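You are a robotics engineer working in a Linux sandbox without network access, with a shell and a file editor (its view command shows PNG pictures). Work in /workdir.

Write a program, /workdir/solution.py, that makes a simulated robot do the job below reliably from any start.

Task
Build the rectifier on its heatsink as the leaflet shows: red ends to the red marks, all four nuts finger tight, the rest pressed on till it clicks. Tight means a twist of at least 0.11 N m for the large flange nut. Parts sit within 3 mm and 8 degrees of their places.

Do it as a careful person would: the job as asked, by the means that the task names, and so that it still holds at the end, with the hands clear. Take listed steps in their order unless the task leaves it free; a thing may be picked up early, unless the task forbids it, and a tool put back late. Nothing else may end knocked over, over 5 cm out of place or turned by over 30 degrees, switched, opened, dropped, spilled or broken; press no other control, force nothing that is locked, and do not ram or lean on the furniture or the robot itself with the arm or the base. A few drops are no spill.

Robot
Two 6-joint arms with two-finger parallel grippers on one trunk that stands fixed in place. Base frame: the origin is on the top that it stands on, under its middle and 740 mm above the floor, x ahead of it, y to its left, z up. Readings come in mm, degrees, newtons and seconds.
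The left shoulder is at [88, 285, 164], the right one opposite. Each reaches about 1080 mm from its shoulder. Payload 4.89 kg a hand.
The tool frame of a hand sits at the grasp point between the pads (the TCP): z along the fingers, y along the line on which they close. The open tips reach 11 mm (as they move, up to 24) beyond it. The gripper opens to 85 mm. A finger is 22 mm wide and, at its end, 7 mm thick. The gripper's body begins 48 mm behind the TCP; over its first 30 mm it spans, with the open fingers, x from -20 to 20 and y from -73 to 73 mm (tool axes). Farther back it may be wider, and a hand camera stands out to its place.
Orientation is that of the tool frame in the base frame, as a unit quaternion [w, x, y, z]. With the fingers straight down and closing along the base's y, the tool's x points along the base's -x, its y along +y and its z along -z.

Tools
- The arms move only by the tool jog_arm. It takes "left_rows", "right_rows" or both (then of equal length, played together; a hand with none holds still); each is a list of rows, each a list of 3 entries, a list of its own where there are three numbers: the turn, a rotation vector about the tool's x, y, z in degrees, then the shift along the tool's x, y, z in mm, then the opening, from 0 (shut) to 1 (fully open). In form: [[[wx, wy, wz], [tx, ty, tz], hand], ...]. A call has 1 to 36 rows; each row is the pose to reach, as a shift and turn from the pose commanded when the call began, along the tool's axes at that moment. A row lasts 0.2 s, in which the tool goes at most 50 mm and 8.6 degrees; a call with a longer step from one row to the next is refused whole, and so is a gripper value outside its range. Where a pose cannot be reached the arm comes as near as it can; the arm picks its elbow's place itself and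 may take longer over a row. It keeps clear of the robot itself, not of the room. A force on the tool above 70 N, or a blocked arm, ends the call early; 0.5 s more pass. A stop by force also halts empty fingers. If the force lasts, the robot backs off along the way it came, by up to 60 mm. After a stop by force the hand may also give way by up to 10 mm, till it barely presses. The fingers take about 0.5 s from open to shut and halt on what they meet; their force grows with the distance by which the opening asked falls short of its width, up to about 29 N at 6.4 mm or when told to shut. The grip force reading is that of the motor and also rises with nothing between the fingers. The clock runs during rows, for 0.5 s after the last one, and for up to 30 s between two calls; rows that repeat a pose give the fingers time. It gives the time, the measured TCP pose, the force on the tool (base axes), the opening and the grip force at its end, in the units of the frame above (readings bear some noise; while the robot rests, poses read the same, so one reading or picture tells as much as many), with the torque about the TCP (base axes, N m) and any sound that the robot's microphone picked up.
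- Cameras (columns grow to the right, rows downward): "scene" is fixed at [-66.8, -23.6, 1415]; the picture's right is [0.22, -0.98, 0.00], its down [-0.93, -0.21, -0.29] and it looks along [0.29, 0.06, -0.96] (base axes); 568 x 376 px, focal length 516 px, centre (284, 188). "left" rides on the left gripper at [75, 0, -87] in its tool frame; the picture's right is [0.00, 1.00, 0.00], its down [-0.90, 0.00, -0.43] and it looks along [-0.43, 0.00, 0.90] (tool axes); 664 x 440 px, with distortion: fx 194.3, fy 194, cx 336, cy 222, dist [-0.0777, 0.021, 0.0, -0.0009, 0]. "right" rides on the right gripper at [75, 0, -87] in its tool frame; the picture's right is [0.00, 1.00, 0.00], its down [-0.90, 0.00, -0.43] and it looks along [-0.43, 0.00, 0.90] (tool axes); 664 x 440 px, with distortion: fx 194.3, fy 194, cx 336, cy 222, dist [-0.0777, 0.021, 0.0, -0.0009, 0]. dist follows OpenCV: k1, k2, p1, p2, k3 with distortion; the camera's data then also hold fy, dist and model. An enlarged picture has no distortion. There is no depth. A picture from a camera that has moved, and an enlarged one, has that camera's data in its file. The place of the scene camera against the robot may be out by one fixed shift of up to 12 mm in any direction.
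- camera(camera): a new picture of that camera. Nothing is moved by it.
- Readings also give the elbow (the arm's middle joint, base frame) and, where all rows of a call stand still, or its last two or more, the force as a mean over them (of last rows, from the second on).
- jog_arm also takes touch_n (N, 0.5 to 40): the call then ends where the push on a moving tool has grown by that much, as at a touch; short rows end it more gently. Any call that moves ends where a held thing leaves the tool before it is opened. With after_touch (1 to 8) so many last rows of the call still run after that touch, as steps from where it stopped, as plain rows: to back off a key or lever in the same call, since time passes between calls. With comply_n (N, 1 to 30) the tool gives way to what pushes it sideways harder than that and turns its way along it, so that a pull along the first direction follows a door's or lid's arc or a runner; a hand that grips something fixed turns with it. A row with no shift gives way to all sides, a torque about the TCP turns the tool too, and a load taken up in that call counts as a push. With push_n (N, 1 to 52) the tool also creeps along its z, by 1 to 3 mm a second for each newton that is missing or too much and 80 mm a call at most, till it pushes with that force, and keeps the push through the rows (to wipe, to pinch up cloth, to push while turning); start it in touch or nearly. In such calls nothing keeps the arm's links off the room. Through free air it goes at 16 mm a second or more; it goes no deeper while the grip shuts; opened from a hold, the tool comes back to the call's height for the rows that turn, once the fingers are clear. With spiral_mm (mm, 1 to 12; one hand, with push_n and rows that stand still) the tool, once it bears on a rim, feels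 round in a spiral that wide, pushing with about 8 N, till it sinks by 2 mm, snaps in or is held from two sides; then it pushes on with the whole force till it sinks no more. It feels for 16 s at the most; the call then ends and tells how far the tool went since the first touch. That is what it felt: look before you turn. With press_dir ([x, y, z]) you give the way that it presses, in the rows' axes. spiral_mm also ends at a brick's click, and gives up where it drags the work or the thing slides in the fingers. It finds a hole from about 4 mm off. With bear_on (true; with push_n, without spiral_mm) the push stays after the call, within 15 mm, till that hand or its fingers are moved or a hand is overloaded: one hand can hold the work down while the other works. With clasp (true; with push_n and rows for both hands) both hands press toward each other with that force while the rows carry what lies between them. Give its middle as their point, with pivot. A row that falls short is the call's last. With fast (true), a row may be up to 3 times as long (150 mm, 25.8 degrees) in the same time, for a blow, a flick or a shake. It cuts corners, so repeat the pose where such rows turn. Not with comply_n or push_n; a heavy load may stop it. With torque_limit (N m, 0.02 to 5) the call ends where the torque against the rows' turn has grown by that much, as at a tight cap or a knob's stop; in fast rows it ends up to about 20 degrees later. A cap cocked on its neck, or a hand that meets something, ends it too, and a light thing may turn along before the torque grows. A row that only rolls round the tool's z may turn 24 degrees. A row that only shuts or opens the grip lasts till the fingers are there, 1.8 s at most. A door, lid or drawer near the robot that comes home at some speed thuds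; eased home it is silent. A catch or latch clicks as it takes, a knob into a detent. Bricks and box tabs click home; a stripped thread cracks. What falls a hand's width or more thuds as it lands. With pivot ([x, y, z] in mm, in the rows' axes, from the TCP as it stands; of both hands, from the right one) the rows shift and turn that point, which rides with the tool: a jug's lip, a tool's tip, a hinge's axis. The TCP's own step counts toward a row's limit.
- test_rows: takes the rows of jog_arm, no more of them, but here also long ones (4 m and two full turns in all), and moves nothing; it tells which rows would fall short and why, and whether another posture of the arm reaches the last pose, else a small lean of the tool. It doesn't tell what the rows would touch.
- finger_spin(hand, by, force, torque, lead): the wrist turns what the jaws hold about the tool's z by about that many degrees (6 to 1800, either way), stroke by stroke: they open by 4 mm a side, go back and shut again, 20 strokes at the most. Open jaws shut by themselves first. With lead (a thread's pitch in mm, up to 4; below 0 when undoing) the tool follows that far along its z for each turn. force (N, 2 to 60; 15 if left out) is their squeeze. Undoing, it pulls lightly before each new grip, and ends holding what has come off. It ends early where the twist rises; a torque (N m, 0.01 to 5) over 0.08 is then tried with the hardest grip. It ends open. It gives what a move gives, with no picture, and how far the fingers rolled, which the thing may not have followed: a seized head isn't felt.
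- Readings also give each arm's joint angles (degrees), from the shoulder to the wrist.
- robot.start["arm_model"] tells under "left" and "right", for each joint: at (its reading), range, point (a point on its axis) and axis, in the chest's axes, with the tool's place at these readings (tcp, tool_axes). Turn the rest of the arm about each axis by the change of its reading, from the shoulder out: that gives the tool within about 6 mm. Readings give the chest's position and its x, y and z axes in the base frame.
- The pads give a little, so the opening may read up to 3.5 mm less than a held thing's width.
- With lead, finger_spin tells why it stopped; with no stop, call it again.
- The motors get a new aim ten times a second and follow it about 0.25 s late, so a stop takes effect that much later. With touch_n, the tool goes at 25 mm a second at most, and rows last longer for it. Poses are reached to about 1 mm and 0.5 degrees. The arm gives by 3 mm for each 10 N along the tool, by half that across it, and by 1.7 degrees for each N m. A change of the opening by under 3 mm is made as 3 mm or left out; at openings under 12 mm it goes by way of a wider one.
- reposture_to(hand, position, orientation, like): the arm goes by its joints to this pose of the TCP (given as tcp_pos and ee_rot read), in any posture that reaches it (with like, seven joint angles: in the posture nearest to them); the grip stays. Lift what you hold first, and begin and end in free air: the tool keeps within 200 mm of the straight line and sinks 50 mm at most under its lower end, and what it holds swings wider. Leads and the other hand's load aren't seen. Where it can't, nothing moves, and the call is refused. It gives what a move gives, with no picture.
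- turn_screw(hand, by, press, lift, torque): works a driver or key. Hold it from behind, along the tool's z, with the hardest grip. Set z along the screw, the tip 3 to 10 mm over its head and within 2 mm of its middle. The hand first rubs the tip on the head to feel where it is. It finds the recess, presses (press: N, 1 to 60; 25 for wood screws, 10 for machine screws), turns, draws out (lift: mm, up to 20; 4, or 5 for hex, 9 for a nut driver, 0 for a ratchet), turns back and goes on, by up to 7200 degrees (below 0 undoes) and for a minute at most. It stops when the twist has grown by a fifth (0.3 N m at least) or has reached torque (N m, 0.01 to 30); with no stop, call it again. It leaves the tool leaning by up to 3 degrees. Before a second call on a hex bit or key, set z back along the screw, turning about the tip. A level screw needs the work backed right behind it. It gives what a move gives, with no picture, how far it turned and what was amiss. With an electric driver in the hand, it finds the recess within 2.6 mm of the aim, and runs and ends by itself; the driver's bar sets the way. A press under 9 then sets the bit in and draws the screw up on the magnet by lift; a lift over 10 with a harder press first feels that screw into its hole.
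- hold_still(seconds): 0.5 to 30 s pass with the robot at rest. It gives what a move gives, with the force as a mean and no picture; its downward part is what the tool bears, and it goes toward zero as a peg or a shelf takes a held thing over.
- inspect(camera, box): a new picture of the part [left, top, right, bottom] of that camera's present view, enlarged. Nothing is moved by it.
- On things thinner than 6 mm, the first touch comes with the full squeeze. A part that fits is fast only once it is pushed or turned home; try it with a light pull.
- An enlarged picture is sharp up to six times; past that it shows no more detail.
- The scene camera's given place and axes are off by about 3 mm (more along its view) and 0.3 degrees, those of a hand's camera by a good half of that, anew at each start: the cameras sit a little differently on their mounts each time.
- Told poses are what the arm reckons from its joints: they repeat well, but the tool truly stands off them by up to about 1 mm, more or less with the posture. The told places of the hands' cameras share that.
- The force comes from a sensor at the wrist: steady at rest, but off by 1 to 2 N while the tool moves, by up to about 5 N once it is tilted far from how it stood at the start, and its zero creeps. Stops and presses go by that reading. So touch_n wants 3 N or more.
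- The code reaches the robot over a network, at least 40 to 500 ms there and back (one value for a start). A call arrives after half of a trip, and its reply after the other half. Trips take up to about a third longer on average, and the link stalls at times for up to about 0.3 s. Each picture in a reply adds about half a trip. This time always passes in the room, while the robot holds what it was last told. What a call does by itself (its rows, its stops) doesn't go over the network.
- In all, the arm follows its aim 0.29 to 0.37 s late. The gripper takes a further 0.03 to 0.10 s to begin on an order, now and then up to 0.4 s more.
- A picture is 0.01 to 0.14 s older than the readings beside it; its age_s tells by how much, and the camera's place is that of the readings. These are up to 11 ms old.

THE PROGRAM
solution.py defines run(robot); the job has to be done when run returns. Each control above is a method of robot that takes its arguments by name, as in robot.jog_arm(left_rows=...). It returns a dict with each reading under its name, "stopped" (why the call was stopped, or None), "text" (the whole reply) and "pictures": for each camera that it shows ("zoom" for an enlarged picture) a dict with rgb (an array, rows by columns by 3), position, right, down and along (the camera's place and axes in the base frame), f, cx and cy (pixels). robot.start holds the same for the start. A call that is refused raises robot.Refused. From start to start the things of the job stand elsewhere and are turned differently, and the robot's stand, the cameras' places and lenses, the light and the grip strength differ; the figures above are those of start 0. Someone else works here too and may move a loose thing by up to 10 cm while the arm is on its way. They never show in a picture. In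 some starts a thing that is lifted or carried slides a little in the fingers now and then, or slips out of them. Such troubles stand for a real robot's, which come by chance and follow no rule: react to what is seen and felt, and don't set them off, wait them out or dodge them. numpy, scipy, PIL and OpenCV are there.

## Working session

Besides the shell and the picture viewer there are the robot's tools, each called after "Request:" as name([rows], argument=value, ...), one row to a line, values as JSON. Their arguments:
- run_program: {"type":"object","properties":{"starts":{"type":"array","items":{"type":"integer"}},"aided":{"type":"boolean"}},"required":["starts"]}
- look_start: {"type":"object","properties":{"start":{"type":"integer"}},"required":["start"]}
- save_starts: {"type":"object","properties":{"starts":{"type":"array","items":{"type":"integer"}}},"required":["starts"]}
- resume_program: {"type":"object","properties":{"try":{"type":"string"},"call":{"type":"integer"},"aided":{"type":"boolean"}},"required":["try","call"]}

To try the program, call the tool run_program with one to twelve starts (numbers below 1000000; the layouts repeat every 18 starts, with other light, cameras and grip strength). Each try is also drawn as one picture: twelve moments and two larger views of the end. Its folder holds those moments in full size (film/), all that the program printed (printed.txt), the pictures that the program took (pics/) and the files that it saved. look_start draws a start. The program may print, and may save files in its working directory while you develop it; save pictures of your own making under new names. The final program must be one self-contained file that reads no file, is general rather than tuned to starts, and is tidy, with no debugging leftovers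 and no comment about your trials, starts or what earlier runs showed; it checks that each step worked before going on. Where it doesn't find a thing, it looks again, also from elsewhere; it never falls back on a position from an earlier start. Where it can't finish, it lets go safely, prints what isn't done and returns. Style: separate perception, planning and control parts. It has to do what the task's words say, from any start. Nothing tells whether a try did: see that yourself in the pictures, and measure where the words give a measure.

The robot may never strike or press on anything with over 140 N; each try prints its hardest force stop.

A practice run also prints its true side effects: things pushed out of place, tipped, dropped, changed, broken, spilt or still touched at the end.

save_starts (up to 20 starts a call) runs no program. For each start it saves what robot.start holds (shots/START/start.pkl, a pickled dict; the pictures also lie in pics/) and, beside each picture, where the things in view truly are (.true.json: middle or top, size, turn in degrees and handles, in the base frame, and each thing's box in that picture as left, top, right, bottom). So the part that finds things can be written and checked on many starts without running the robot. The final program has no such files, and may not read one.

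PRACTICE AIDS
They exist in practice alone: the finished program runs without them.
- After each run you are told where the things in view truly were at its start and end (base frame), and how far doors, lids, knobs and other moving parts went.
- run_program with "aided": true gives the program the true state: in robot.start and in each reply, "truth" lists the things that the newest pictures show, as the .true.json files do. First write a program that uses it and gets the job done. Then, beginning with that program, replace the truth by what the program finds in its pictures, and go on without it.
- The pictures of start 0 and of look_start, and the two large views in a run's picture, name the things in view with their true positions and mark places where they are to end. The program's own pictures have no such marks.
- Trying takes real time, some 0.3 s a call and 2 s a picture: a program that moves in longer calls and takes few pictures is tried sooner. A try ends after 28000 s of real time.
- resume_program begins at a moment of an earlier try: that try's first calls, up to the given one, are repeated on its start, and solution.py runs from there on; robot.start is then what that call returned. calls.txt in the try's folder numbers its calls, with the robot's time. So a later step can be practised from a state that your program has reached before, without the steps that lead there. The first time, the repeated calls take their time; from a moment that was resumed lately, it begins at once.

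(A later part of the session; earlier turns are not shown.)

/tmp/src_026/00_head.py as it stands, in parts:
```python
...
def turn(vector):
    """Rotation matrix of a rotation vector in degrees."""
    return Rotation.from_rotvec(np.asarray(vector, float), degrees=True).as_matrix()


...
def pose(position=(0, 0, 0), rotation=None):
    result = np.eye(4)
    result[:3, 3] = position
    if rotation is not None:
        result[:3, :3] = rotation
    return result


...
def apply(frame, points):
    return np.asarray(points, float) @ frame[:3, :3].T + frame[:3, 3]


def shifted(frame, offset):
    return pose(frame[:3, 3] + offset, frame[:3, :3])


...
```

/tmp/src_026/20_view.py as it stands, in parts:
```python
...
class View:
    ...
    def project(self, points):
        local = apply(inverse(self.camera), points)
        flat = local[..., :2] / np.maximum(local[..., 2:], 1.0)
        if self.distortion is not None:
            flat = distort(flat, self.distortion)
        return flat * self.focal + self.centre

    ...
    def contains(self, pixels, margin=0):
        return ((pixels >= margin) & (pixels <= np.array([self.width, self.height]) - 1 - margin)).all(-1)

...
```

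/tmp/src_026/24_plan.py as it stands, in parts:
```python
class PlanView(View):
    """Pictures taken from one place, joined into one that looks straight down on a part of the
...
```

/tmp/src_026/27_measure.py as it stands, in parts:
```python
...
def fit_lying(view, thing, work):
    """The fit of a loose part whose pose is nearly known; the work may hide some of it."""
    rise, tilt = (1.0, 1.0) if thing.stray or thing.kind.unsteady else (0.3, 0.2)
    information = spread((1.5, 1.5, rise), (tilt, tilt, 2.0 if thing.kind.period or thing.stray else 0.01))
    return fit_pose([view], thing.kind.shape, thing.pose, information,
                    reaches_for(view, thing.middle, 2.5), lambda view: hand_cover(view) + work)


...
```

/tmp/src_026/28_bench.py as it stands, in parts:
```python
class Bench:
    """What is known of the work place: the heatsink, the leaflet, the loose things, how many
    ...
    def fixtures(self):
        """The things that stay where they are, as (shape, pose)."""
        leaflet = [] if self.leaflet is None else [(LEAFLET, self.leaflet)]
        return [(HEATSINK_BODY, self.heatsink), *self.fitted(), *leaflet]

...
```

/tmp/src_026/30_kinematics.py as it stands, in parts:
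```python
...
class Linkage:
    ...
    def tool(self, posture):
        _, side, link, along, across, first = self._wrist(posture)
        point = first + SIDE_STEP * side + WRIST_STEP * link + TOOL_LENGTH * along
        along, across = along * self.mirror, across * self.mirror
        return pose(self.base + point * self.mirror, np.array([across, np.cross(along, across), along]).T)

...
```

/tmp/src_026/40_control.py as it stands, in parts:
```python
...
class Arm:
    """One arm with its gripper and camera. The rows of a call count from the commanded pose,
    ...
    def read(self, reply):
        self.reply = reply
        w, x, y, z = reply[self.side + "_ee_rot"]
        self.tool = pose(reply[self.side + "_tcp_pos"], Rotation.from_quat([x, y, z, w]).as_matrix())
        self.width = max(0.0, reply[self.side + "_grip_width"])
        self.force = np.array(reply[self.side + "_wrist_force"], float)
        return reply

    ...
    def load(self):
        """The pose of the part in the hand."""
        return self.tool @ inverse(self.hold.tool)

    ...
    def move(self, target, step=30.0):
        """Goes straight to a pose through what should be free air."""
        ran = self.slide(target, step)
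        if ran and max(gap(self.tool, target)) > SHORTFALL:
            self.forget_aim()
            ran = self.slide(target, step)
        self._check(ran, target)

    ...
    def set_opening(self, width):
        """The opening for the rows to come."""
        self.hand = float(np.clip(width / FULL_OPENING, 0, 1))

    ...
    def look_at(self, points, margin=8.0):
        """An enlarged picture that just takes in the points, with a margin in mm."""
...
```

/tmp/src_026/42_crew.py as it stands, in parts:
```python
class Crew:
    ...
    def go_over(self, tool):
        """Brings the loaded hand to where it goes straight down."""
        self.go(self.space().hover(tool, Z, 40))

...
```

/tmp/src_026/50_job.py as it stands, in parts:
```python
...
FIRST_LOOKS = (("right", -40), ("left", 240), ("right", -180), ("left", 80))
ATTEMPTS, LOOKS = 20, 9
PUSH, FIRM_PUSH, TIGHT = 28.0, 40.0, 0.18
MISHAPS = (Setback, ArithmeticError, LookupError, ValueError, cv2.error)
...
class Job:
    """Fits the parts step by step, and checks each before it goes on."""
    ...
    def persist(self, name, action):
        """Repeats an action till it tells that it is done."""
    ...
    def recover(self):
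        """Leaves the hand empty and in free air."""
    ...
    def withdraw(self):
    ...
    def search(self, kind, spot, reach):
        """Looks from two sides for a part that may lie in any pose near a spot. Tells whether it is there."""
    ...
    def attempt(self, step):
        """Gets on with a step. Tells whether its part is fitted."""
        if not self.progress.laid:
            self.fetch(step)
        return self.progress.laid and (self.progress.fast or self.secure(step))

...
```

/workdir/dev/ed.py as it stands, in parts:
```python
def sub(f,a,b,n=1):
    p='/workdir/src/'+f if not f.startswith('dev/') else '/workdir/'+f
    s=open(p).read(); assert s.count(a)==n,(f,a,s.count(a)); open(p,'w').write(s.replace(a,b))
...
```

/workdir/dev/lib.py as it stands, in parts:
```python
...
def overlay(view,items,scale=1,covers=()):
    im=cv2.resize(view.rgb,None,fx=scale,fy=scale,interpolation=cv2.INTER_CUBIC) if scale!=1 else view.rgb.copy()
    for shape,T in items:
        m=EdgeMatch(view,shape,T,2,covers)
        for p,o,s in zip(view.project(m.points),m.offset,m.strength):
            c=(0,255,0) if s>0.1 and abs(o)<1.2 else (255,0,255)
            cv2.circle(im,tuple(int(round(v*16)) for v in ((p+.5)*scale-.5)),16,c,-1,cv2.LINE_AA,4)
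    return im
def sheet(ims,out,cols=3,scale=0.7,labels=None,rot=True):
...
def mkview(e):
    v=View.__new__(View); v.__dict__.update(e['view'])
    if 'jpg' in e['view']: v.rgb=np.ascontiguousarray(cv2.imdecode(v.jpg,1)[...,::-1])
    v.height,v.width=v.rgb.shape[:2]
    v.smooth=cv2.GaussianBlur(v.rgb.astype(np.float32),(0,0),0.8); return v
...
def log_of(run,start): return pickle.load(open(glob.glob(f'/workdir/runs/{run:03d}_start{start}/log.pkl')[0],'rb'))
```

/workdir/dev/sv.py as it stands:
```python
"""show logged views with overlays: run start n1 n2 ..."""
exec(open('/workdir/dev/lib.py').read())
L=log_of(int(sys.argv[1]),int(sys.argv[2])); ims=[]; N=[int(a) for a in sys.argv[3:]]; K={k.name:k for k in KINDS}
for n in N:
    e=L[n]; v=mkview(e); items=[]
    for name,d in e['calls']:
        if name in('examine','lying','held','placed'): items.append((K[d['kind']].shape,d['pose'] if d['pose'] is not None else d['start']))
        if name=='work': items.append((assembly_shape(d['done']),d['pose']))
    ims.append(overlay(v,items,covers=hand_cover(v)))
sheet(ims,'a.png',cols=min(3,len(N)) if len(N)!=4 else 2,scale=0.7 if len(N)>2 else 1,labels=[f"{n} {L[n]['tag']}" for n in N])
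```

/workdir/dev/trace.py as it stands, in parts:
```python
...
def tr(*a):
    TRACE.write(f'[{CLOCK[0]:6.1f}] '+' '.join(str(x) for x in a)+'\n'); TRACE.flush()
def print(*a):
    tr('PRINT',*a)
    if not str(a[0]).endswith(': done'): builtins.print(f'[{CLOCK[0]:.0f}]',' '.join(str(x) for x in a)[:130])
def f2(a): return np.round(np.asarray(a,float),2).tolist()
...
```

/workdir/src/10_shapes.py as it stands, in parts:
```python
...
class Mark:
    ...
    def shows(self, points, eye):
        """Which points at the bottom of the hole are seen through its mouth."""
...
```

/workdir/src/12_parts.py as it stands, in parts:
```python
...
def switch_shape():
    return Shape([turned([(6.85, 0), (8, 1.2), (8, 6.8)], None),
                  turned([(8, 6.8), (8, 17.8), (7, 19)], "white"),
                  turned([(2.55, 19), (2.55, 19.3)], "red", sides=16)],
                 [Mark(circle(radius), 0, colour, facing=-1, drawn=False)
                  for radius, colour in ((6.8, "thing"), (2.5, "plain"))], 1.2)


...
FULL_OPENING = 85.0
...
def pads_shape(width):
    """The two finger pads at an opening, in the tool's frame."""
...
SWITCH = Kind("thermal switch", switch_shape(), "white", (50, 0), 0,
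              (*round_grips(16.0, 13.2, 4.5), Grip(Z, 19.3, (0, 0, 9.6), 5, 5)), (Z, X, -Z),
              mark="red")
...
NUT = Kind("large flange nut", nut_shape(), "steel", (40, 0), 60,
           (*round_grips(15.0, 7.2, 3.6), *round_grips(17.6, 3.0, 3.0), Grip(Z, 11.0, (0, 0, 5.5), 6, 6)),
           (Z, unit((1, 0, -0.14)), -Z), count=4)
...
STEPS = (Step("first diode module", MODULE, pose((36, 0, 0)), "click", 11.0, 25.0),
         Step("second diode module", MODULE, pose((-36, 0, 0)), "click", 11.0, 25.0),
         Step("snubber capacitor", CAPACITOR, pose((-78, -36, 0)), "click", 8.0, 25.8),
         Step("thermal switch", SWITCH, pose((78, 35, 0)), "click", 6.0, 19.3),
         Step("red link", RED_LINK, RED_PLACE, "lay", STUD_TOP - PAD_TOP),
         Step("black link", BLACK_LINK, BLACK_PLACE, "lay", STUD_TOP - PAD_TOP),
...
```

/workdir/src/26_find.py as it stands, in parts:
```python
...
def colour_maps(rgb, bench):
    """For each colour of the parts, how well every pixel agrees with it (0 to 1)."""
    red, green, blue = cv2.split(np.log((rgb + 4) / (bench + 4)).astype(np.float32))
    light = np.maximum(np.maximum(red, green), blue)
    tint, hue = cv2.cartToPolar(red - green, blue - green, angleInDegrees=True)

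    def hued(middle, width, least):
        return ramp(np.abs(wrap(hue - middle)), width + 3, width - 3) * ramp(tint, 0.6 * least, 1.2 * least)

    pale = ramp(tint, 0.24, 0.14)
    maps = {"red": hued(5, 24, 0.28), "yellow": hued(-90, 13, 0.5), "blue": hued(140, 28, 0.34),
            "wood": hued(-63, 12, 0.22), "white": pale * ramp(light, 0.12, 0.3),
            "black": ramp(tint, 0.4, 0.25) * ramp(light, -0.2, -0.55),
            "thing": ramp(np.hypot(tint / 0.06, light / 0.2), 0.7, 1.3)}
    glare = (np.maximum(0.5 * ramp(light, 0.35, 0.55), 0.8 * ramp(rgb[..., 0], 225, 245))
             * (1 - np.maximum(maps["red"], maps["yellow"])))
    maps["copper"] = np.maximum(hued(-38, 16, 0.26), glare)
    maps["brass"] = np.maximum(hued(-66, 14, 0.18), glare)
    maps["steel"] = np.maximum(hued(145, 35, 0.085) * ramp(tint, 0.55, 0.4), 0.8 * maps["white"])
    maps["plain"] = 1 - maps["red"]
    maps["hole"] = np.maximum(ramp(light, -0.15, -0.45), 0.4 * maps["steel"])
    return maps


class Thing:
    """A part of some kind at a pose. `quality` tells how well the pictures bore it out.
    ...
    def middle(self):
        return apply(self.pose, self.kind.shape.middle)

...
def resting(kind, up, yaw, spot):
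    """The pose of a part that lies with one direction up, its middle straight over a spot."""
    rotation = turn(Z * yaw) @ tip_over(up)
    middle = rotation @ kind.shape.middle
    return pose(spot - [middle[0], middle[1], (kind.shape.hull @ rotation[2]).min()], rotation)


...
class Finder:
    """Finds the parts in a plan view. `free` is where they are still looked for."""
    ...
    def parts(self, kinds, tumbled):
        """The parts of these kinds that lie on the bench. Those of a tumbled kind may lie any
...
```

```bash
cd /workdir; cat > dev/s6.py <<'E'
__name__='x'; exec(open('/workdir/dev/s4.py').read())
L=log_of(26,73); ims=[]
for n,e in enumerate(L):
    for name,d in e['calls']:
        if name=='lying' and 'switch' in d['kind'] and n>100:
            v=mkview(e); t=Thing(SWITCH,resting(SWITCH,-Z,0,np.array([340,-155.3,0])),stray=True)
            if not v.contains(v.project(t.middle)): continue
            f=fit_lying(v,t,[]); print(n,round(f.share,2),apply(f.pose,SWITCH.shape.middle))
            if len(ims)<3: ims.append(overlay(v,[(SWITCH.shape,f.pose)]))
        if name=='plan' and 90<n<200:
            p=PlanView([mkview(x) for x in L[n:n+d['n']]],d['low'],d['high'],0.7); B=Bench(d['H']); B.done=d['done']
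            F=Finder(p,d['spheres'],B.fixtures())
            print('plan',n,F.shows(np.array([[340,-155,19.]])),[(t.kind.name[-4:],t.middle.round(),round(t.pose[2,2],1),round(t.quality,2)) for t in F.parts([SWITCH,NUT],{SWITCH}) if t.kind is SWITCH or abs(t.middle[0]-340)<10])
sheet(ims,'a.png')
E
python3 dev/s6.py | sed 's/array//g;s/np.float64//g'
```

```text
plan 92 [ True] [('itch', ([ 343., -156.,   10.]), (-1.0), 0.6)]
plan 99 [ True] []
111 0.8 [ 340.12 -154.84    9.15]
plan 112 [ True] []
plan 119 [ True] [('itch', ([589.,  63.,  10.]), (-1.0), 0.53)]
134 0.83 [ 340.04 -154.64    9.06]
plan 135 [ True] [('itch', ([ 340., -156.,   10.]), (-1.0), 0.58)]
plan 142 [ True] [('itch', ([588.,  77.,  10.]), (-1.0), 0.54)]
157 0.82 [ 340.15 -154.8     9.12]
plan 158 [ True] []
plan 165 [ True] []
172 0.46 [ 340.08 -154.74    8.77]
plan 173 [ True] [('itch', ([ 340., -154.,   10.]), (-1.0), 0.59)]
plan 180 [ True] [('itch', ([ 341., -155.,   10.]), (-1.0), 0.62)]
plan 187 [ True] [('itch', ([308., 172.,  10.]), (-1.0), 0.81), ('itch', ([578.,  52.,  10.]), (-1.0), 0.61), ('itch', ([568.,  26.,   8.]), (-0.0), 0.5)]
211 0.61 [ 340.8  -154.97    9.19]
248 0.73 [ 340.72 -154.07    8.97]
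287 0.48 [ 340.54 -154.09    8.91]
```

View /workdir/v/a.png

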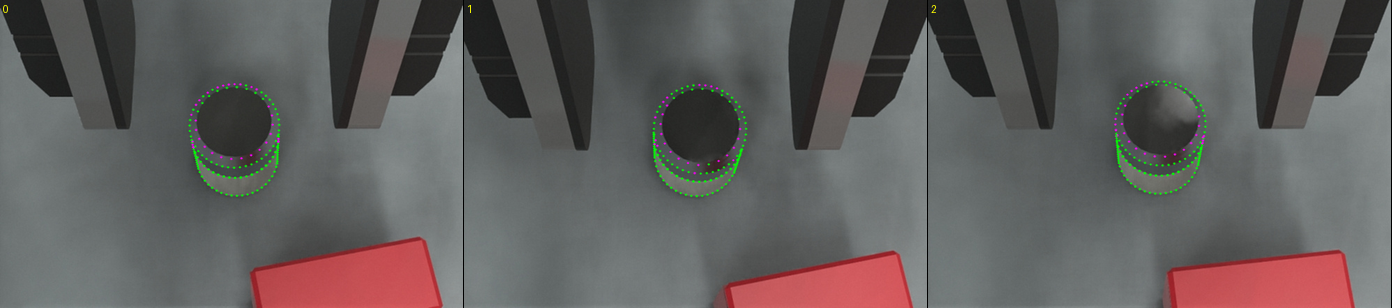

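```bash
cd /workdir; python3 - <<'E'
exec(open('dev/ed.py').read())
sub('12_parts.py','((6.8, "thing"), (2.5, "plain"))','((6.8, "white"), (2.5, "blank"))')
sub('26_find.py','maps["plain"] = 1 - maps["red"]','maps["blank"] = maps["white"]')
sub('50_job.py','ATTEMPTS, LOOKS = 20, 9','ATTEMPTS, LOOKS = 30, 9')
E
python3 dev/s6.py | sed 's/array//g;s/np.float64//g' | grep plan
cat > dev/h_side.py <<'E'
def HOOK(job):
    rng=np.random.default_rng(int(abs(job.arm.tool[1,3])*1000+job.arm.lens.rgb.sum()%1000))
    op=Arm.open_to
    def open_to(self,w):
        op(self,w)
        if w==0:
            v=self.look_at(apply(self.tool,pads_shape(max(self.width,8)).hull),10); tr('  CLOSED',v.number,'w',self.width,f2(self.force))
    Arm.open_to=open_to
    def faulty(step,variant):
        arm,b=job.arm,job.bench
        for k in range(60):
            spot=rng.uniform((-260,-120),(260,60))
            if abs(spot[0])<140 and abs(spot[1])<105: continue
            if any(np.linalg.norm(t.middle[:2]-apply(b.heatsink,np.r_[spot,0])[:2])<t.kind.shape.radius+30 for t in b.loose): continue
            R=turn(turn(Z*rng.uniform(0,360))@X*rng.uniform(35,50))@arm.load[:3,:3]
            goal=pose(apply(b.heatsink,np.r_[spot,-30])-R@step.kind.shape.middle,R)
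            try: job.crew.go_over(goal@arm.hold.tool); break
            except Setback: pass
        tr('DROP',step.name,f2(arm.load[:3,3])); arm.open_to(FULL_OPENING); arm.set_opening(0); arm.move(shifted(arm.aim,Z*20),5)
    job.install=faulty
    job.persist("the heatsink", job.find_heatsink); job.persist("the survey", job.survey)
    known=job.bench.known
    for step,until in ((STEPS[6],560),(STEPS[3],760)):
        while CLOCK[0]<until:
            try:
                job.recover()
                b=job.bench
                if step.kind is NUT:
                    find=Job.find
                    def tumbled_first(kind):
                        things=find(job,kind); t=[x for x in known(kind) if x.pose[2,2]<0.9]
                        return t or things
                    job.find=tumbled_first
                job.attempt(step)
            except MISHAPS as m: tr('PRINT',m)
    job.withdraw()
E
python3 dev/build.py dev/trace.py dev/h_side.py
```

```text
plan 92 [ True] [('itch', ([ 342., -153.,   10.]), (-1.0), 0.67)]
plan 99 [ True] []
plan 112 [ True] []
plan 119 [ True] [('itch', ([585.,  64.,   8.]), (-0.0), 0.56), ('itch', ([592., 175.,   8.]), (-0.0), 0.56), ('itch', ([ 341., -158.,    8.]), (0.0), 0.52)]
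plan 135 [ True] [('itch', ([ 341., -154.,   10.]), (-1.0), 0.66)]
plan 142 [ True] [('itch', ([ 341., -152.,   10.]), (-1.0), 0.67), ('itch', ([585.,  74.,   8.]), (-0.0), 0.55)]
plan 158 [ True] [('itch', ([ 340., -153.,   10.]), (-1.0), 0.66)]
plan 165 [ True] []
plan 173 [ True] [('itch', ([ 341., -153.,   10.]), (-1.0), 0.71)]
plan 180 [ True] [('itch', ([ 341., -154.,   10.]), (-1.0), 0.76)]
plan 187 [ True] [('itch', ([574.,  49.,   8.]), (-0.0), 0.55), ('itch', ([568.,  23.,   8.]), (-0.0), 0.52)]
2827 lines
```

Request:
run_program(starts=[73,74,82,86], aided=true)

```text
start 73: the program ran to its end; ended at 785 s after 544 calls; force stops 0; side effects: none; picture: runs/027_start73/film.png
truly, at the start (base frame, mm): red sleeved link middle [450.0, 380.0, 21.0], turned -165.0 degrees; black sleeved link middle [460.0, 41.0, 21.0], turned -52.0 degrees; diode module middle [164.0, -39.0, 18.0], turned 166.0 degrees; large flange nut middle [316.0, -302.0, 6.0], turned 135.0 degrees; large flange nut middle [383.0, -271.0, 6.0], turned 64.0 degrees; diode module middle [273.0, 334.0, 18.0], turned -24.0 degrees; large flange nut middle [308.0, 171.0, 6.0], turned 85.0 degrees; large flange nut middle [476.0, -224.0, 6.0], turned 20.0 degrees; terminal boot middle [357.0, -179.0, 14.0], turned -108.0 degrees; current sensor middle [159.0, -273.0, 9.0], turned -101.0 degrees; thermal switch middle [264.0, -257.0, 10.0], turned -146.0 degrees; snubber capacitor middle [217.0, -295.0, 13.0], turned -173.0 degrees; leaflet middle [629.0, 3.0, 133.0], turned -90.0 degrees; link rest middle [410.0, 260.0, 7.0], turned -90.0 degrees; finned heatsink middle [315.0, 25.0, 33.0], turned -90.0 degrees; amp meter middle [330.0, -550.0, 12.0], turned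 -96.0 degrees
truly, at the end (base frame, mm): red sleeved link middle [450.0, 380.0, 21.0], turned -165.0 degrees; black sleeved link middle [460.0, 41.0, 21.0], turned -52.0 degrees; diode module middle [164.0, -39.0, 18.0], turned 166.0 degrees; large flange nut middle [257.0, -235.0, 6.0], turned 146.0 degrees; large flange nut middle [214.0, 185.0, 6.0], turned 68.0 degrees; diode module middle [273.0, 334.0, 18.0], turned -24.0 degrees; large flange nut middle [308.0, 171.0, 6.0], turned 85.0 degrees; large flange nut middle [276.0, -179.0, 8.0], turned 23.0 degrees; terminal boot middle [357.0, -179.0, 14.0], turned -108.0 degrees; current sensor middle [159.0, -273.0, 9.0], turned -101.0 degrees; thermal switch middle [333.0, 263.0, 10.0], turned 49.0 degrees; snubber capacitor middle [217.0, -295.0, 13.0], turned -173.0 degrees

start 74: the program ran to its end; ended at 776 s after 646 calls; force stops 0; side effects: none; picture: runs/027_start74/film.png
truly, at the start (base frame, mm): red sleeved link middle [226.0, 363.0, 21.0], turned -14.0 degrees; black sleeved link middle [489.0, 233.0, 21.0], turned -98.0 degrees; diode module middle [125.0, 74.0, 18.0], turned 143.0 degrees; large flange nut middle [214.0, -189.0, 6.0], turned 172.0 degrees; large flange nut middle [316.0, 195.0, 6.0], turned 67.0 degrees; diode module middle [280.0, 285.0, 18.0], turned -90.0 degrees; large flange nut middle [265.0, -117.0, 6.0], turned 43.0 degrees; terminal boot middle [421.0, -164.0, 14.0], turned 169.0 degrees; thermal switch middle [492.0, -69.0, 10.0], turned 3.0 degrees; snubber capacitor middle [466.0, -16.0, 13.0], turned -128.0 degrees; leaflet middle [629.0, 25.0, 133.0], turned -90.0 degrees; link rest middle [410.0, 260.0, 7.0], turned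 -90.0 degrees; vent grille middle [415.0, -600.0, 8.0], turned -87.0 degrees; amp meter middle [330.0, -550.0, 12.0], turned -96.0 degrees; finned heatsink middle [315.0, 25.0, 33.0], turned -90.0 degrees; large knob middle [330.0, -635.0, 9.0], turned -65.0 degrees
truly, at the end (base frame, mm): red sleeved link middle [226.0, 363.0, 21.0], turned -14.0 degrees; black sleeved link middle [489.0, 233.0, 21.0], turned -98.0 degrees; diode module middle [125.0, 74.0, 18.0], turned 143.0 degrees; large flange nut middle [198.0, 172.0, 6.0], turned 116.0 degrees; large flange nut middle [430.0, 46.0, 6.0], turned 180.0 degrees; diode module middle [280.0, 285.0, 18.0], turned -90.0 degrees; large flange nut middle [257.0, -137.0, 6.0], turned -19.0 degrees; large flange nut middle [265.0, -117.0, 6.0], turned 43.0 degrees; terminal boot middle [421.0, -164.0, 14.0], turned 169.0 degrees; current sensor middle [153.0, -276.0, 9.0], turned 46.0 degrees; thermal switch middle [309.0, -116.0, 10.0], turned 67.0 degrees; snubber capacitor middle [466.0, -16.0, 13.0], turned -128.0 degrees

start 82: the program ran to its end; ended at 815 s after 592 calls; force stops 0; side effects: none; picture: runs/027_start82/film.png
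truly, at the start (base frame, mm): red sleeved link middle [178.0, 293.0, 21.0], turned 0.0 degrees; black sleeved link middle [421.0, 340.0, 21.0], turned 167.0 degrees; diode module middle [414.0, 164.0, 18.0], turned -88.0 degrees; large flange nut middle [312.0, -156.0, 6.0], turned -114.0 degrees; large flange nut middle [172.0, -118.0, 6.0], turned 30.0 degrees; diode module middle [390.0, 432.0, 18.0], turned -88.0 degrees; large flange nut middle [449.0, -107.0, 6.0], turned 113.0 degrees; large flange nut middle [491.0, -331.0, 6.0], turned -115.0 degrees; terminal boot middle [217.0, -244.0, 14.0], turned -100.0 degrees; current sensor middle [332.0, -286.0, 9.0], turned 151.0 degrees; thermal switch middle [402.0, -152.0, 10.0], turned -97.0 degrees; snubber capacitor middle [454.0, -231.0, 13.0], turned 106.0 degrees; leaflet middle [613.0, 31.0, 133.0], turned -92.0 degrees; amp meter middle [330.0, -550.0, 12.0], turned -96.0 degrees; vent grille middle [415.0, -600.0, 8.0], turned -87.0 degrees; link rest middle [331.0, 333.0, 7.0], turned -98.0 degrees
truly, at the end (base frame, mm): red sleeved link middle [178.0, 293.0, 21.0], turned 0.0 degrees; black sleeved link middle [421.0, 340.0, 21.0], turned 167.0 degrees; diode module middle [414.0, 164.0, 18.0], turned -88.0 degrees; diode module middle [390.0, 432.0, 18.0], turned -88.0 degrees; terminal boot middle [217.0, -244.0, 14.0], turned -100.0 degrees; current sensor middle [332.0, -286.0, 9.0], turned 151.0 degrees; thermal switch middle [335.0, -130.0, 10.0], turned 55.0 degrees; snubber capacitor middle [454.0, -231.0, 13.0], turned 106.0 degrees

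start 86: the program ran to its end; ended at 768 s after 603 calls; force stops 0; side effects: none; picture: runs/027_start86/film.png
truly, at the start (base frame, mm): red sleeved link middle [236.0, 241.0, 21.0], turned 175.0 degrees; black sleeved link middle [454.0, 276.0, 21.0], turned -152.0 degrees; diode module middle [152.0, -205.0, 18.0], turned 158.0 degrees; large flange nut middle [434.0, -143.0, 6.0], turned 1.0 degrees; large flange nut middle [462.0, -257.0, 6.0], turned 58.0 degrees; diode module middle [197.0, 74.0, 18.0], turned 3.0 degrees; large flange nut middle [185.0, -89.0, 6.0], turned 50.0 degrees; large flange nut middle [524.0, -361.0, 6.0], turned -60.0 degrees; terminal boot middle [336.0, -314.0, 14.0], turned 59.0 degrees; current sensor middle [183.0, -22.0, 9.0], turned 90.0 degrees; thermal switch middle [343.0, -276.0, 10.0], turned 16.0 degrees; snubber capacitor middle [408.0, -227.0, 13.0], turned 49.0 degrees; leaflet middle [601.0, -87.0, 133.0], turned -90.0 degrees; link rest middle [410.0, 160.0, 7.0], turned -90.0 degrees; finned heatsink middle [315.0, -75.0, 33.0], turned -90.0 degrees
truly, at the end (base frame, mm): red sleeved link middle [236.0, 241.0, 21.0], turned 175.0 degrees; black sleeved link middle [454.0, 276.0, 21.0], turned -152.0 degrees; diode module middle [152.0, -205.0, 18.0], turned 158.0 degrees; large flange nut middle [312.0, 80.0, 6.0], turned 46.0 degrees; large flange nut middle [342.0, 145.0, 6.0], turned 116.0 degrees; diode module middle [197.0, 74.0, 18.0], turned 3.0 degrees; large flange nut middle [261.0, -306.0, 6.0], turned -49.0 degrees; large flange nut middle [429.0, -167.0, 6.0], turned -111.0 degrees; terminal boot middle [336.0, -314.0, 14.0], turned 59.0 degrees; current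 sensor middle [183.0, -22.0, 9.0], turned 90.0 degrees; thermal switch middle [335.0, -246.0, 10.0], turned 134.0 degrees; snubber capacitor middle [408.0, -227.0, 13.0], turned 49.0 degrees
```

```bash
cd /workdir; cat > dev/g1.py <<'E'
"""one line per take: run start"""
import sys,re
for start in sys.argv[2:]:
    line=''
    for l in open(f'/workdir/runs/{int(sys.argv[1]):03d}_start{start}/trace.txt'):
        t=l[1:7].strip(); l=l[9:].strip()
        if l.startswith('move'):
            m=re.search(r'(\w+) \[(\S+), (\S+), (\S+)\] (\w)\w+ park \d grip (\d+) open (\d+).*? lean (\d+) (final|\[)',l)
            mv=f"{m[1][:3]}({float(m[2]):.0f},{float(m[3]):.0f},{float(m[4]):.1f}) {m[5]} g{m[6]} o{m[7]} L{m[8]} {'F' if m[9]=='final' else 'r'}"
        elif l.startswith('lying'): line+=f' | {t} {mv} ly{l.split()[1]}:{l.split()[2]}'
        elif l.startswith('CLOSED'): line+=f' w={l.split()[3]}'
        elif l.startswith('held'): line+=f' h{l.split()[2]}'
        elif l.startswith('SEARCH'): line+=' S'+('-' if l.endswith('None') else '+')
        elif l.startswith('plan view'): line+=' P'
        elif l.startswith('DROP'): print(start,line,'DROP'); line=''
        elif l.startswith('PRINT') and not ('left the fingers' in l and line==''): line+=' !'+l[6:].replace('the ','').replace('large flange ','')[:30]
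    print(start,line)
E
python3 dev/g1.py 27 73 74 82 86
```

```text
73  P P | 46.7 nut(316,-302,5.5) r g1 o31 L0 F ly24:0.89 w=14.7 h0.89 DROP
73  P | 72.2 nut(383,-270,5.5) r g2 o31 L0 F ly33:0.92 w=12.9 h0.95 DROP
73  P | 104.8 nut(476,-224,5.5) r g1 o31 L0 F ly46:0.92 w=14.7 h0.83 DROP
73  P | 136.0 nut(299,-182,5.5) r g1 o31 L0 F ly57:0.92 w=14.7 h0.93 DROP
73  P | 176.8 nut(220,-200,8.2) l g3 o31 L8 r ly69:0.54 w=7.5 !fingers did not close on nut S+ | 196.6 nut(222,-202,7.1) l g9 o34 L29 r ly74:0.95 w=15.3 h0.91 !part has left fingers P | 220.3 nut(338,-213,8.2) l g3 o22 L38 r ly83:0.81 w=0.0 !fingers did not close on nut | 235.3 nut(338,-206,8.2) l g3 o22 L8 r ly86:0.5 w=7.2 !fingers did not close on nut | 247.4 nut(338,-206,8.2) l g3 o22 L23 r ly89:0.49 w=7.5 !fingers did not close on nut !left arm fell short of its pos | 271.4 nut(337,-204,8.2) r g3 o22 L23 r ly92:0.54 w=7.2 !fingers did not close on nut | 289.9 nut(337,-206,8.2) r g3 o22 L8 r ly95:0.59 w=7.5 !fingers did not close on nut | 316.0 nut(338,-205,8.2) r g3 o22 L23 r ly98:0.65 w=7.2 !fingers did not close on nut | 334.8 nut(337,-205,8.0) r g3 o22 L38 r ly101:0.7 w=0.0 !fingers did not close on nut !right arm fell short of its po | 360.6 nut(336,-204,8.0) l g3 o22 L8 r ly104:0.61 w=7.5 !fingers did not close on nut | 380.0 nut(335,-202,8.2) l g3 o22 L23 r ly107:0.5 w=6.9 !fingers did not close on nut S+ | 419.0 nut(332,-200,6.9) r g12 o27 L14 r ly112:0.92 w=10.8 h0.72 | 441.4 nut(397,-136,8.2) r g9 o34 L38 r ly116:0.61 w=14.7 h0.94 P | 473.1 nut(210,210,5.5) r g4 o31 L0 F ly127:0.86 w=12.9 h0.92 DROP
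73  P | 501.4 nut(430,-75,5.5) r g2 o31 L0 F ly138:0.92 w=12.9 h0.94 DROP
73  P | 531.6 nut(229,265,5.5) r g4 o31 L0 F ly149:0.86 w=12.9 h0.94 DROP
73  P | 566.4 nut(337,-201,5.5) r g4 o31 L0 F ly160:0.91 w=12.9 h0.94 DROP
73  P | 595.4 swi(264,-257,9.8) r g0 o32 L0 F ly171:0.87 w=15.6 h0.64 DROP
73  P | 624.1 swi(328,-148,8.0) r g3 o27 L30 r ly180:0.73 w=15.6 h0.64 P | 653.3 swi(394,-271,9.7) r g3 o32 L0 F ly189:0.82 w=15.6 h0.7 DROP
73  P | 682.5 swi(197,40,9.7) r g4 o32 L0 F ly203:0.84 w=15.9 h0.69 DROP
73  P | 707.2 swi(211,246,9.7) r g4 o32 L0 F ly214:0.84 w=15.9 h0.66 DROP
73  P S- P | 761.5 swi(283,224,8.0) r g3 o32 L30 r ly238:0.72 w=15.9 h0.58
74  P P | 38.3 nut(215,-189,5.5) r g1 o31 L0 F ly24:0.02 !nut has moved P | 49.5 nut(316,195,5.5) r g3 o31 L0 F ly31:0.93 w=14.7 h0.9 DROP
74  P | 73.0 nut(212,-148,8.2) r g9 o34 L23 r ly40:0.7 w=16.0 h0.65 P | 100.0 nut(431,-54,5.5) r g3 o31 L0 F ly51:0.93 w=14.7 h0.9 DROP
74  P | 125.1 nut(364,-283,8.2) r g9 o34 L8 r ly62:0.52 w=12.8 !fingers did not close on nut | 136.7 nut(364,-290,8.1) r g3 o31 L8 r ly65:0.74 w=0.0 !fingers did not close on nut | 167.9 nut(364,-288,8.2) l g9 o34 L38 r ly71:0.78 w=16.0 h0.66 P | 194.0 nut(142,-171,5.4) l g0 o31 L0 F ly80:0.91 w=12.8 h0.92 DROP
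74  P | 215.9 nut(433,-91,5.4) l g2 o31 L0 F ly89:0.92 w=12.8 h0.94 DROP
74  P | 236.9 nut(315,-210,8.1) l g9 o34 L8 r ly98:0.73 w=12.4 !fingers did not close on nut | 247.9 nut(313,-212,8.1) l g3 o31 L8 r ly101:0.74 w=0.0 !fingers did not close on nut | 258.5 nut(312,-214,8.1) l g9 o34 L23 r ly104:0.65 w=16.0 h0.7 P | 283.2 nut(221,-246,5.4) l g2 o31 L0 F ly113:0.9 w=12.8 h0.96 DROP
74  P | 305.5 nut(442,-115,5.4) l g2 o31 L0 F ly124:0.93 w=13.2 h0.92 DROP
74  P S+ | 343.8 nut(298,150,5.5) l g8 o25 L15 r ly142:0.94 !fingers met something beside n P | 361.9 nut(297,151,5.5) l g8 o34 L15 r ly153:0.99 w=0.0 !fingers did not close on nut S+ | 400.2 nut(297,145,5.5) r g6 o34 L0 r ly158:0.88 w=17.2 h0.61 | 424.8 nut(437,86,5.5) r g9 o34 L15 r ly162:0.85 w=16.4 h0.78 P | 455.1 nut(360,-139,8.2) r g9 o34 L38 r ly173:0.57 w=15.1 h0.6 P | 483.9 nut(352,-262,5.5) r g2 o31 L0 F ly182:0.92 w=12.8 h0.97 DROP
74  P | 513.1 nut(220,142,8.2) r g9 o34 L8 r ly196:0.72 w=0.0 !fingers did not close on nut | 533.9 nut(215,141,8.2) l g9 o34 L8 r ly199:0.67 w=0.0 !fingers did not close on nut S+ | 564.5 nut(222,145,7.3) l g10 o34 L8 r ly204:0.85 w=13.2 !part has left fingers P | 582.3 swi(491,-70,9.7) l g2 o32 L0 F ly212:0.85 w=15.5 h0.7 DROP
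74  P | 604.0 swi(360,-185,9.6) l g3 o32 L0 F ly223:0.89 w=16.0 h0.72 DROP
74  P S- P S+ | 651.6 swi(361,-145,9.7) l g3 o32 L15 r ly245:0.84 w=16.0 h0.66 P S- P | 695.9 swi(310,-191,7.9) l g3 o32 L30 r ly269:0.74 w=16.0 h0.65 P | 720.6 swi(332,-135,9.7) l g3 o32 L0 F ly278:0.89 w=16.0 h0.74 DROP
74  P | 739.5 swi(244,-203,9.6) l g2 o32 L0 F ly287:0.85 w=16.0 h0.75 DROP
74  P | 759.8 swi(345,-205,9.7) l g2 o32 L0 F ly296:0.8 w=15.5 h0.69 DROP
74 
82  P P | 38.6 nut(172,-118,5.5) r g2 o31 L0 F ly24:0.93 w=12.8 h0.94 DROP
82  P | 61.0 nut(491,-331,5.5) r g2 o31 L0 F ly33:0.94 w=12.8 h0.96 DROP
82  P | 90.8 nut(374,-221,5.5) r g2 o31 L0 F ly46:0.92 w=12.8 h0.95 DROP
82  P | 118.6 nut(303,235,8.2) r g9 o34 L23 r ly57:0.6 w=16.0 h0.83 P | 149.4 nut(312,-156,5.5) r g2 o31 L0 F ly70:0.01 !nut has moved P | 160.8 nut(430,25,5.5) r g3 o31 L0 F ly79:0.93 w=14.8 h0.94 DROP
82  P S+ !no way to take nut P S+ !no way to take nut P S+ !no way to take nut P S+ !no way to take nut P S+ P !no way to take nut P S+ P !no way to take nut P S+ P !no way to take nut P S+ P !no way to take nut P S+ P !no way to take nut P S+ P !no way to take nut P S+ P !no way to take nut P S+ P !no way to take nut P S+ P !no way to take nut P S+ P !no way to take nut P S+ P !no way to take nut P S+ P !no way to take nut P | 587.5 swi(402,-152,9.7) r g2 o32 L0 F ly279:0.86 w=16.0 h0.77 DROP
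82  P | 623.6 swi(353,-154,8.0) l g3 o32 L45 r ly291:0.79 w=15.7 h0.59 P | 649.5 swi(431,6,9.8) l g3 o32 L0 F ly300:0.87 w=15.7 h0.67 DROP
82  P | 674.5 swi(254,-156,8.0) l g3 o32 L30 r ly311:0.89 w=16.0 h0.74 P | 701.0 swi(416,-159,9.8) l g3 o32 L0 F ly320:0.78 w=15.7 h0.74 DROP
82  P S- P S- P S- P S+ | 793.9 swi(277,-176,8.0) l g3 o32 L46 r ly367:0.82 w=15.7 h0.67
86  P | 28.2 nut(462,-256,5.5) r g2 o31 L0 F ly11:0.91 w=12.9 h0.94 DROP
86  P | 57.0 nut(433,-142,5.5) r g3 o31 L0 F ly28:0.93 w=14.7 h0.9 DROP
86  P S+ | 95.3 nut(201,-283,7.3) r g4 o31 L36 r ly41:0.91 w=12.9 h0.79 P | 129.3 nut(523,-360,5.5) r g1 o31 L0 F ly58:0.92 w=14.7 h0.88 DROP
86  P S+ | 168.4 nut(355,-211,7.7) r g4 o26 L36 r ly71:0.97 w=13.3 h0.37 P | 195.3 nut(428,-95,5.5) r g3 o31 L0 F ly82:0.92 w=14.7 h0.92 DROP
86  P S- P | 249.9 nut(243,-334,5.5) r g9 o34 L45 r ly103:0.99 w=17.1 h0.87 P S+ | 285.4 nut(391,-270,8.0) r g4 o26 L36 r ly116:0.94 w=13.3 h0.72 P | 312.7 nut(185,-89,5.5) r g5 o31 L0 F ly127:0.83 w=14.7 h0.94 DROP
86  P | 354.7 nut(250,-299,8.1) l g3 o31 L8 r ly141:0.72 w=0.0 !fingers did not close on nut | 366.1 nut(251,-299,7.8) l g9 o34 L8 r ly144:0.75 w=0.0 !fingers did not close on nut | 379.6 nut(248,-305,8.1) l g9 o34 L8 r ly147:0.44 !nut has moved P | 394.7 nut(249,-305,8.1) l g9 o34 L8 r ly156:0.44 !nut has moved P | 408.6 nut(249,-305,8.1) l g9 o34 L8 r ly163:0.47 w=12.2 !fingers did not close on nut | 421.3 nut(245,-308,8.1) l g3 o31 L8 r ly166:0.69 w=0.0 !fingers did not close on nut | 432.7 nut(245,-310,8.1) l g9 o34 L23 r ly169:0.66 w=16.1 h0.57 P | 460.1 nut(428,-116,5.4) l g3 o31 L0 F ly180:0.92 w=14.7 h0.93 DROP
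86  P | 482.8 nut(273,-232,8.2) l g9 o34 L38 r ly191:0.72 w=16.4 h0.62 P | 508.2 nut(400,-294,5.5) l g3 o31 L0 F ly200:0.93 w=14.7 h0.92 DROP
86  P | 534.5 nut(261,-246,8.2) l g9 o34 L38 r ly209:0.77 w=16.1 h0.88 P | 560.6 nut(429,-115,5.5) l g2 o31 L0 F ly218:0.92 w=12.9 h0.94 DROP
86  P | 585.2 swi(342,-276,9.7) l g0 o32 L0 F ly229:0.86 w=15.7 h0.69 DROP
86  P | 612.9 swi(199,-325,9.7) l g5 o32 L0 F ly238:0.84 w=15.7 h0.67 DROP
86  P | 648.5 swi(240,-264,7.9) l g3 o32 L30 r ly247:0.76 w=16.1 h0.74 P S+ | 693.7 swi(411,69,9.7) l g0 o32 L0 F ly259:0.92 w=16.1 h0.72 DROP
86  P | 725.3 swi(270,124,9.7) l g3 o32 L0 F ly270:0.9 w=15.7 h0.71 DROP
86  P | 751.2 swi(190,-289,9.7) l g3 o32 L0 F ly281:0.85 w=15.7 h0.73 DROP
86 
```

```bash
cd /workdir; python3 dev/sv.py 27 73 68 69 70 82 83 84 85 86 87; cp v/a.png v/b.png; python3 dev/sv.py 27 74 61 62 63 64 65 66 97 98 99
```

```text
(no output)
```

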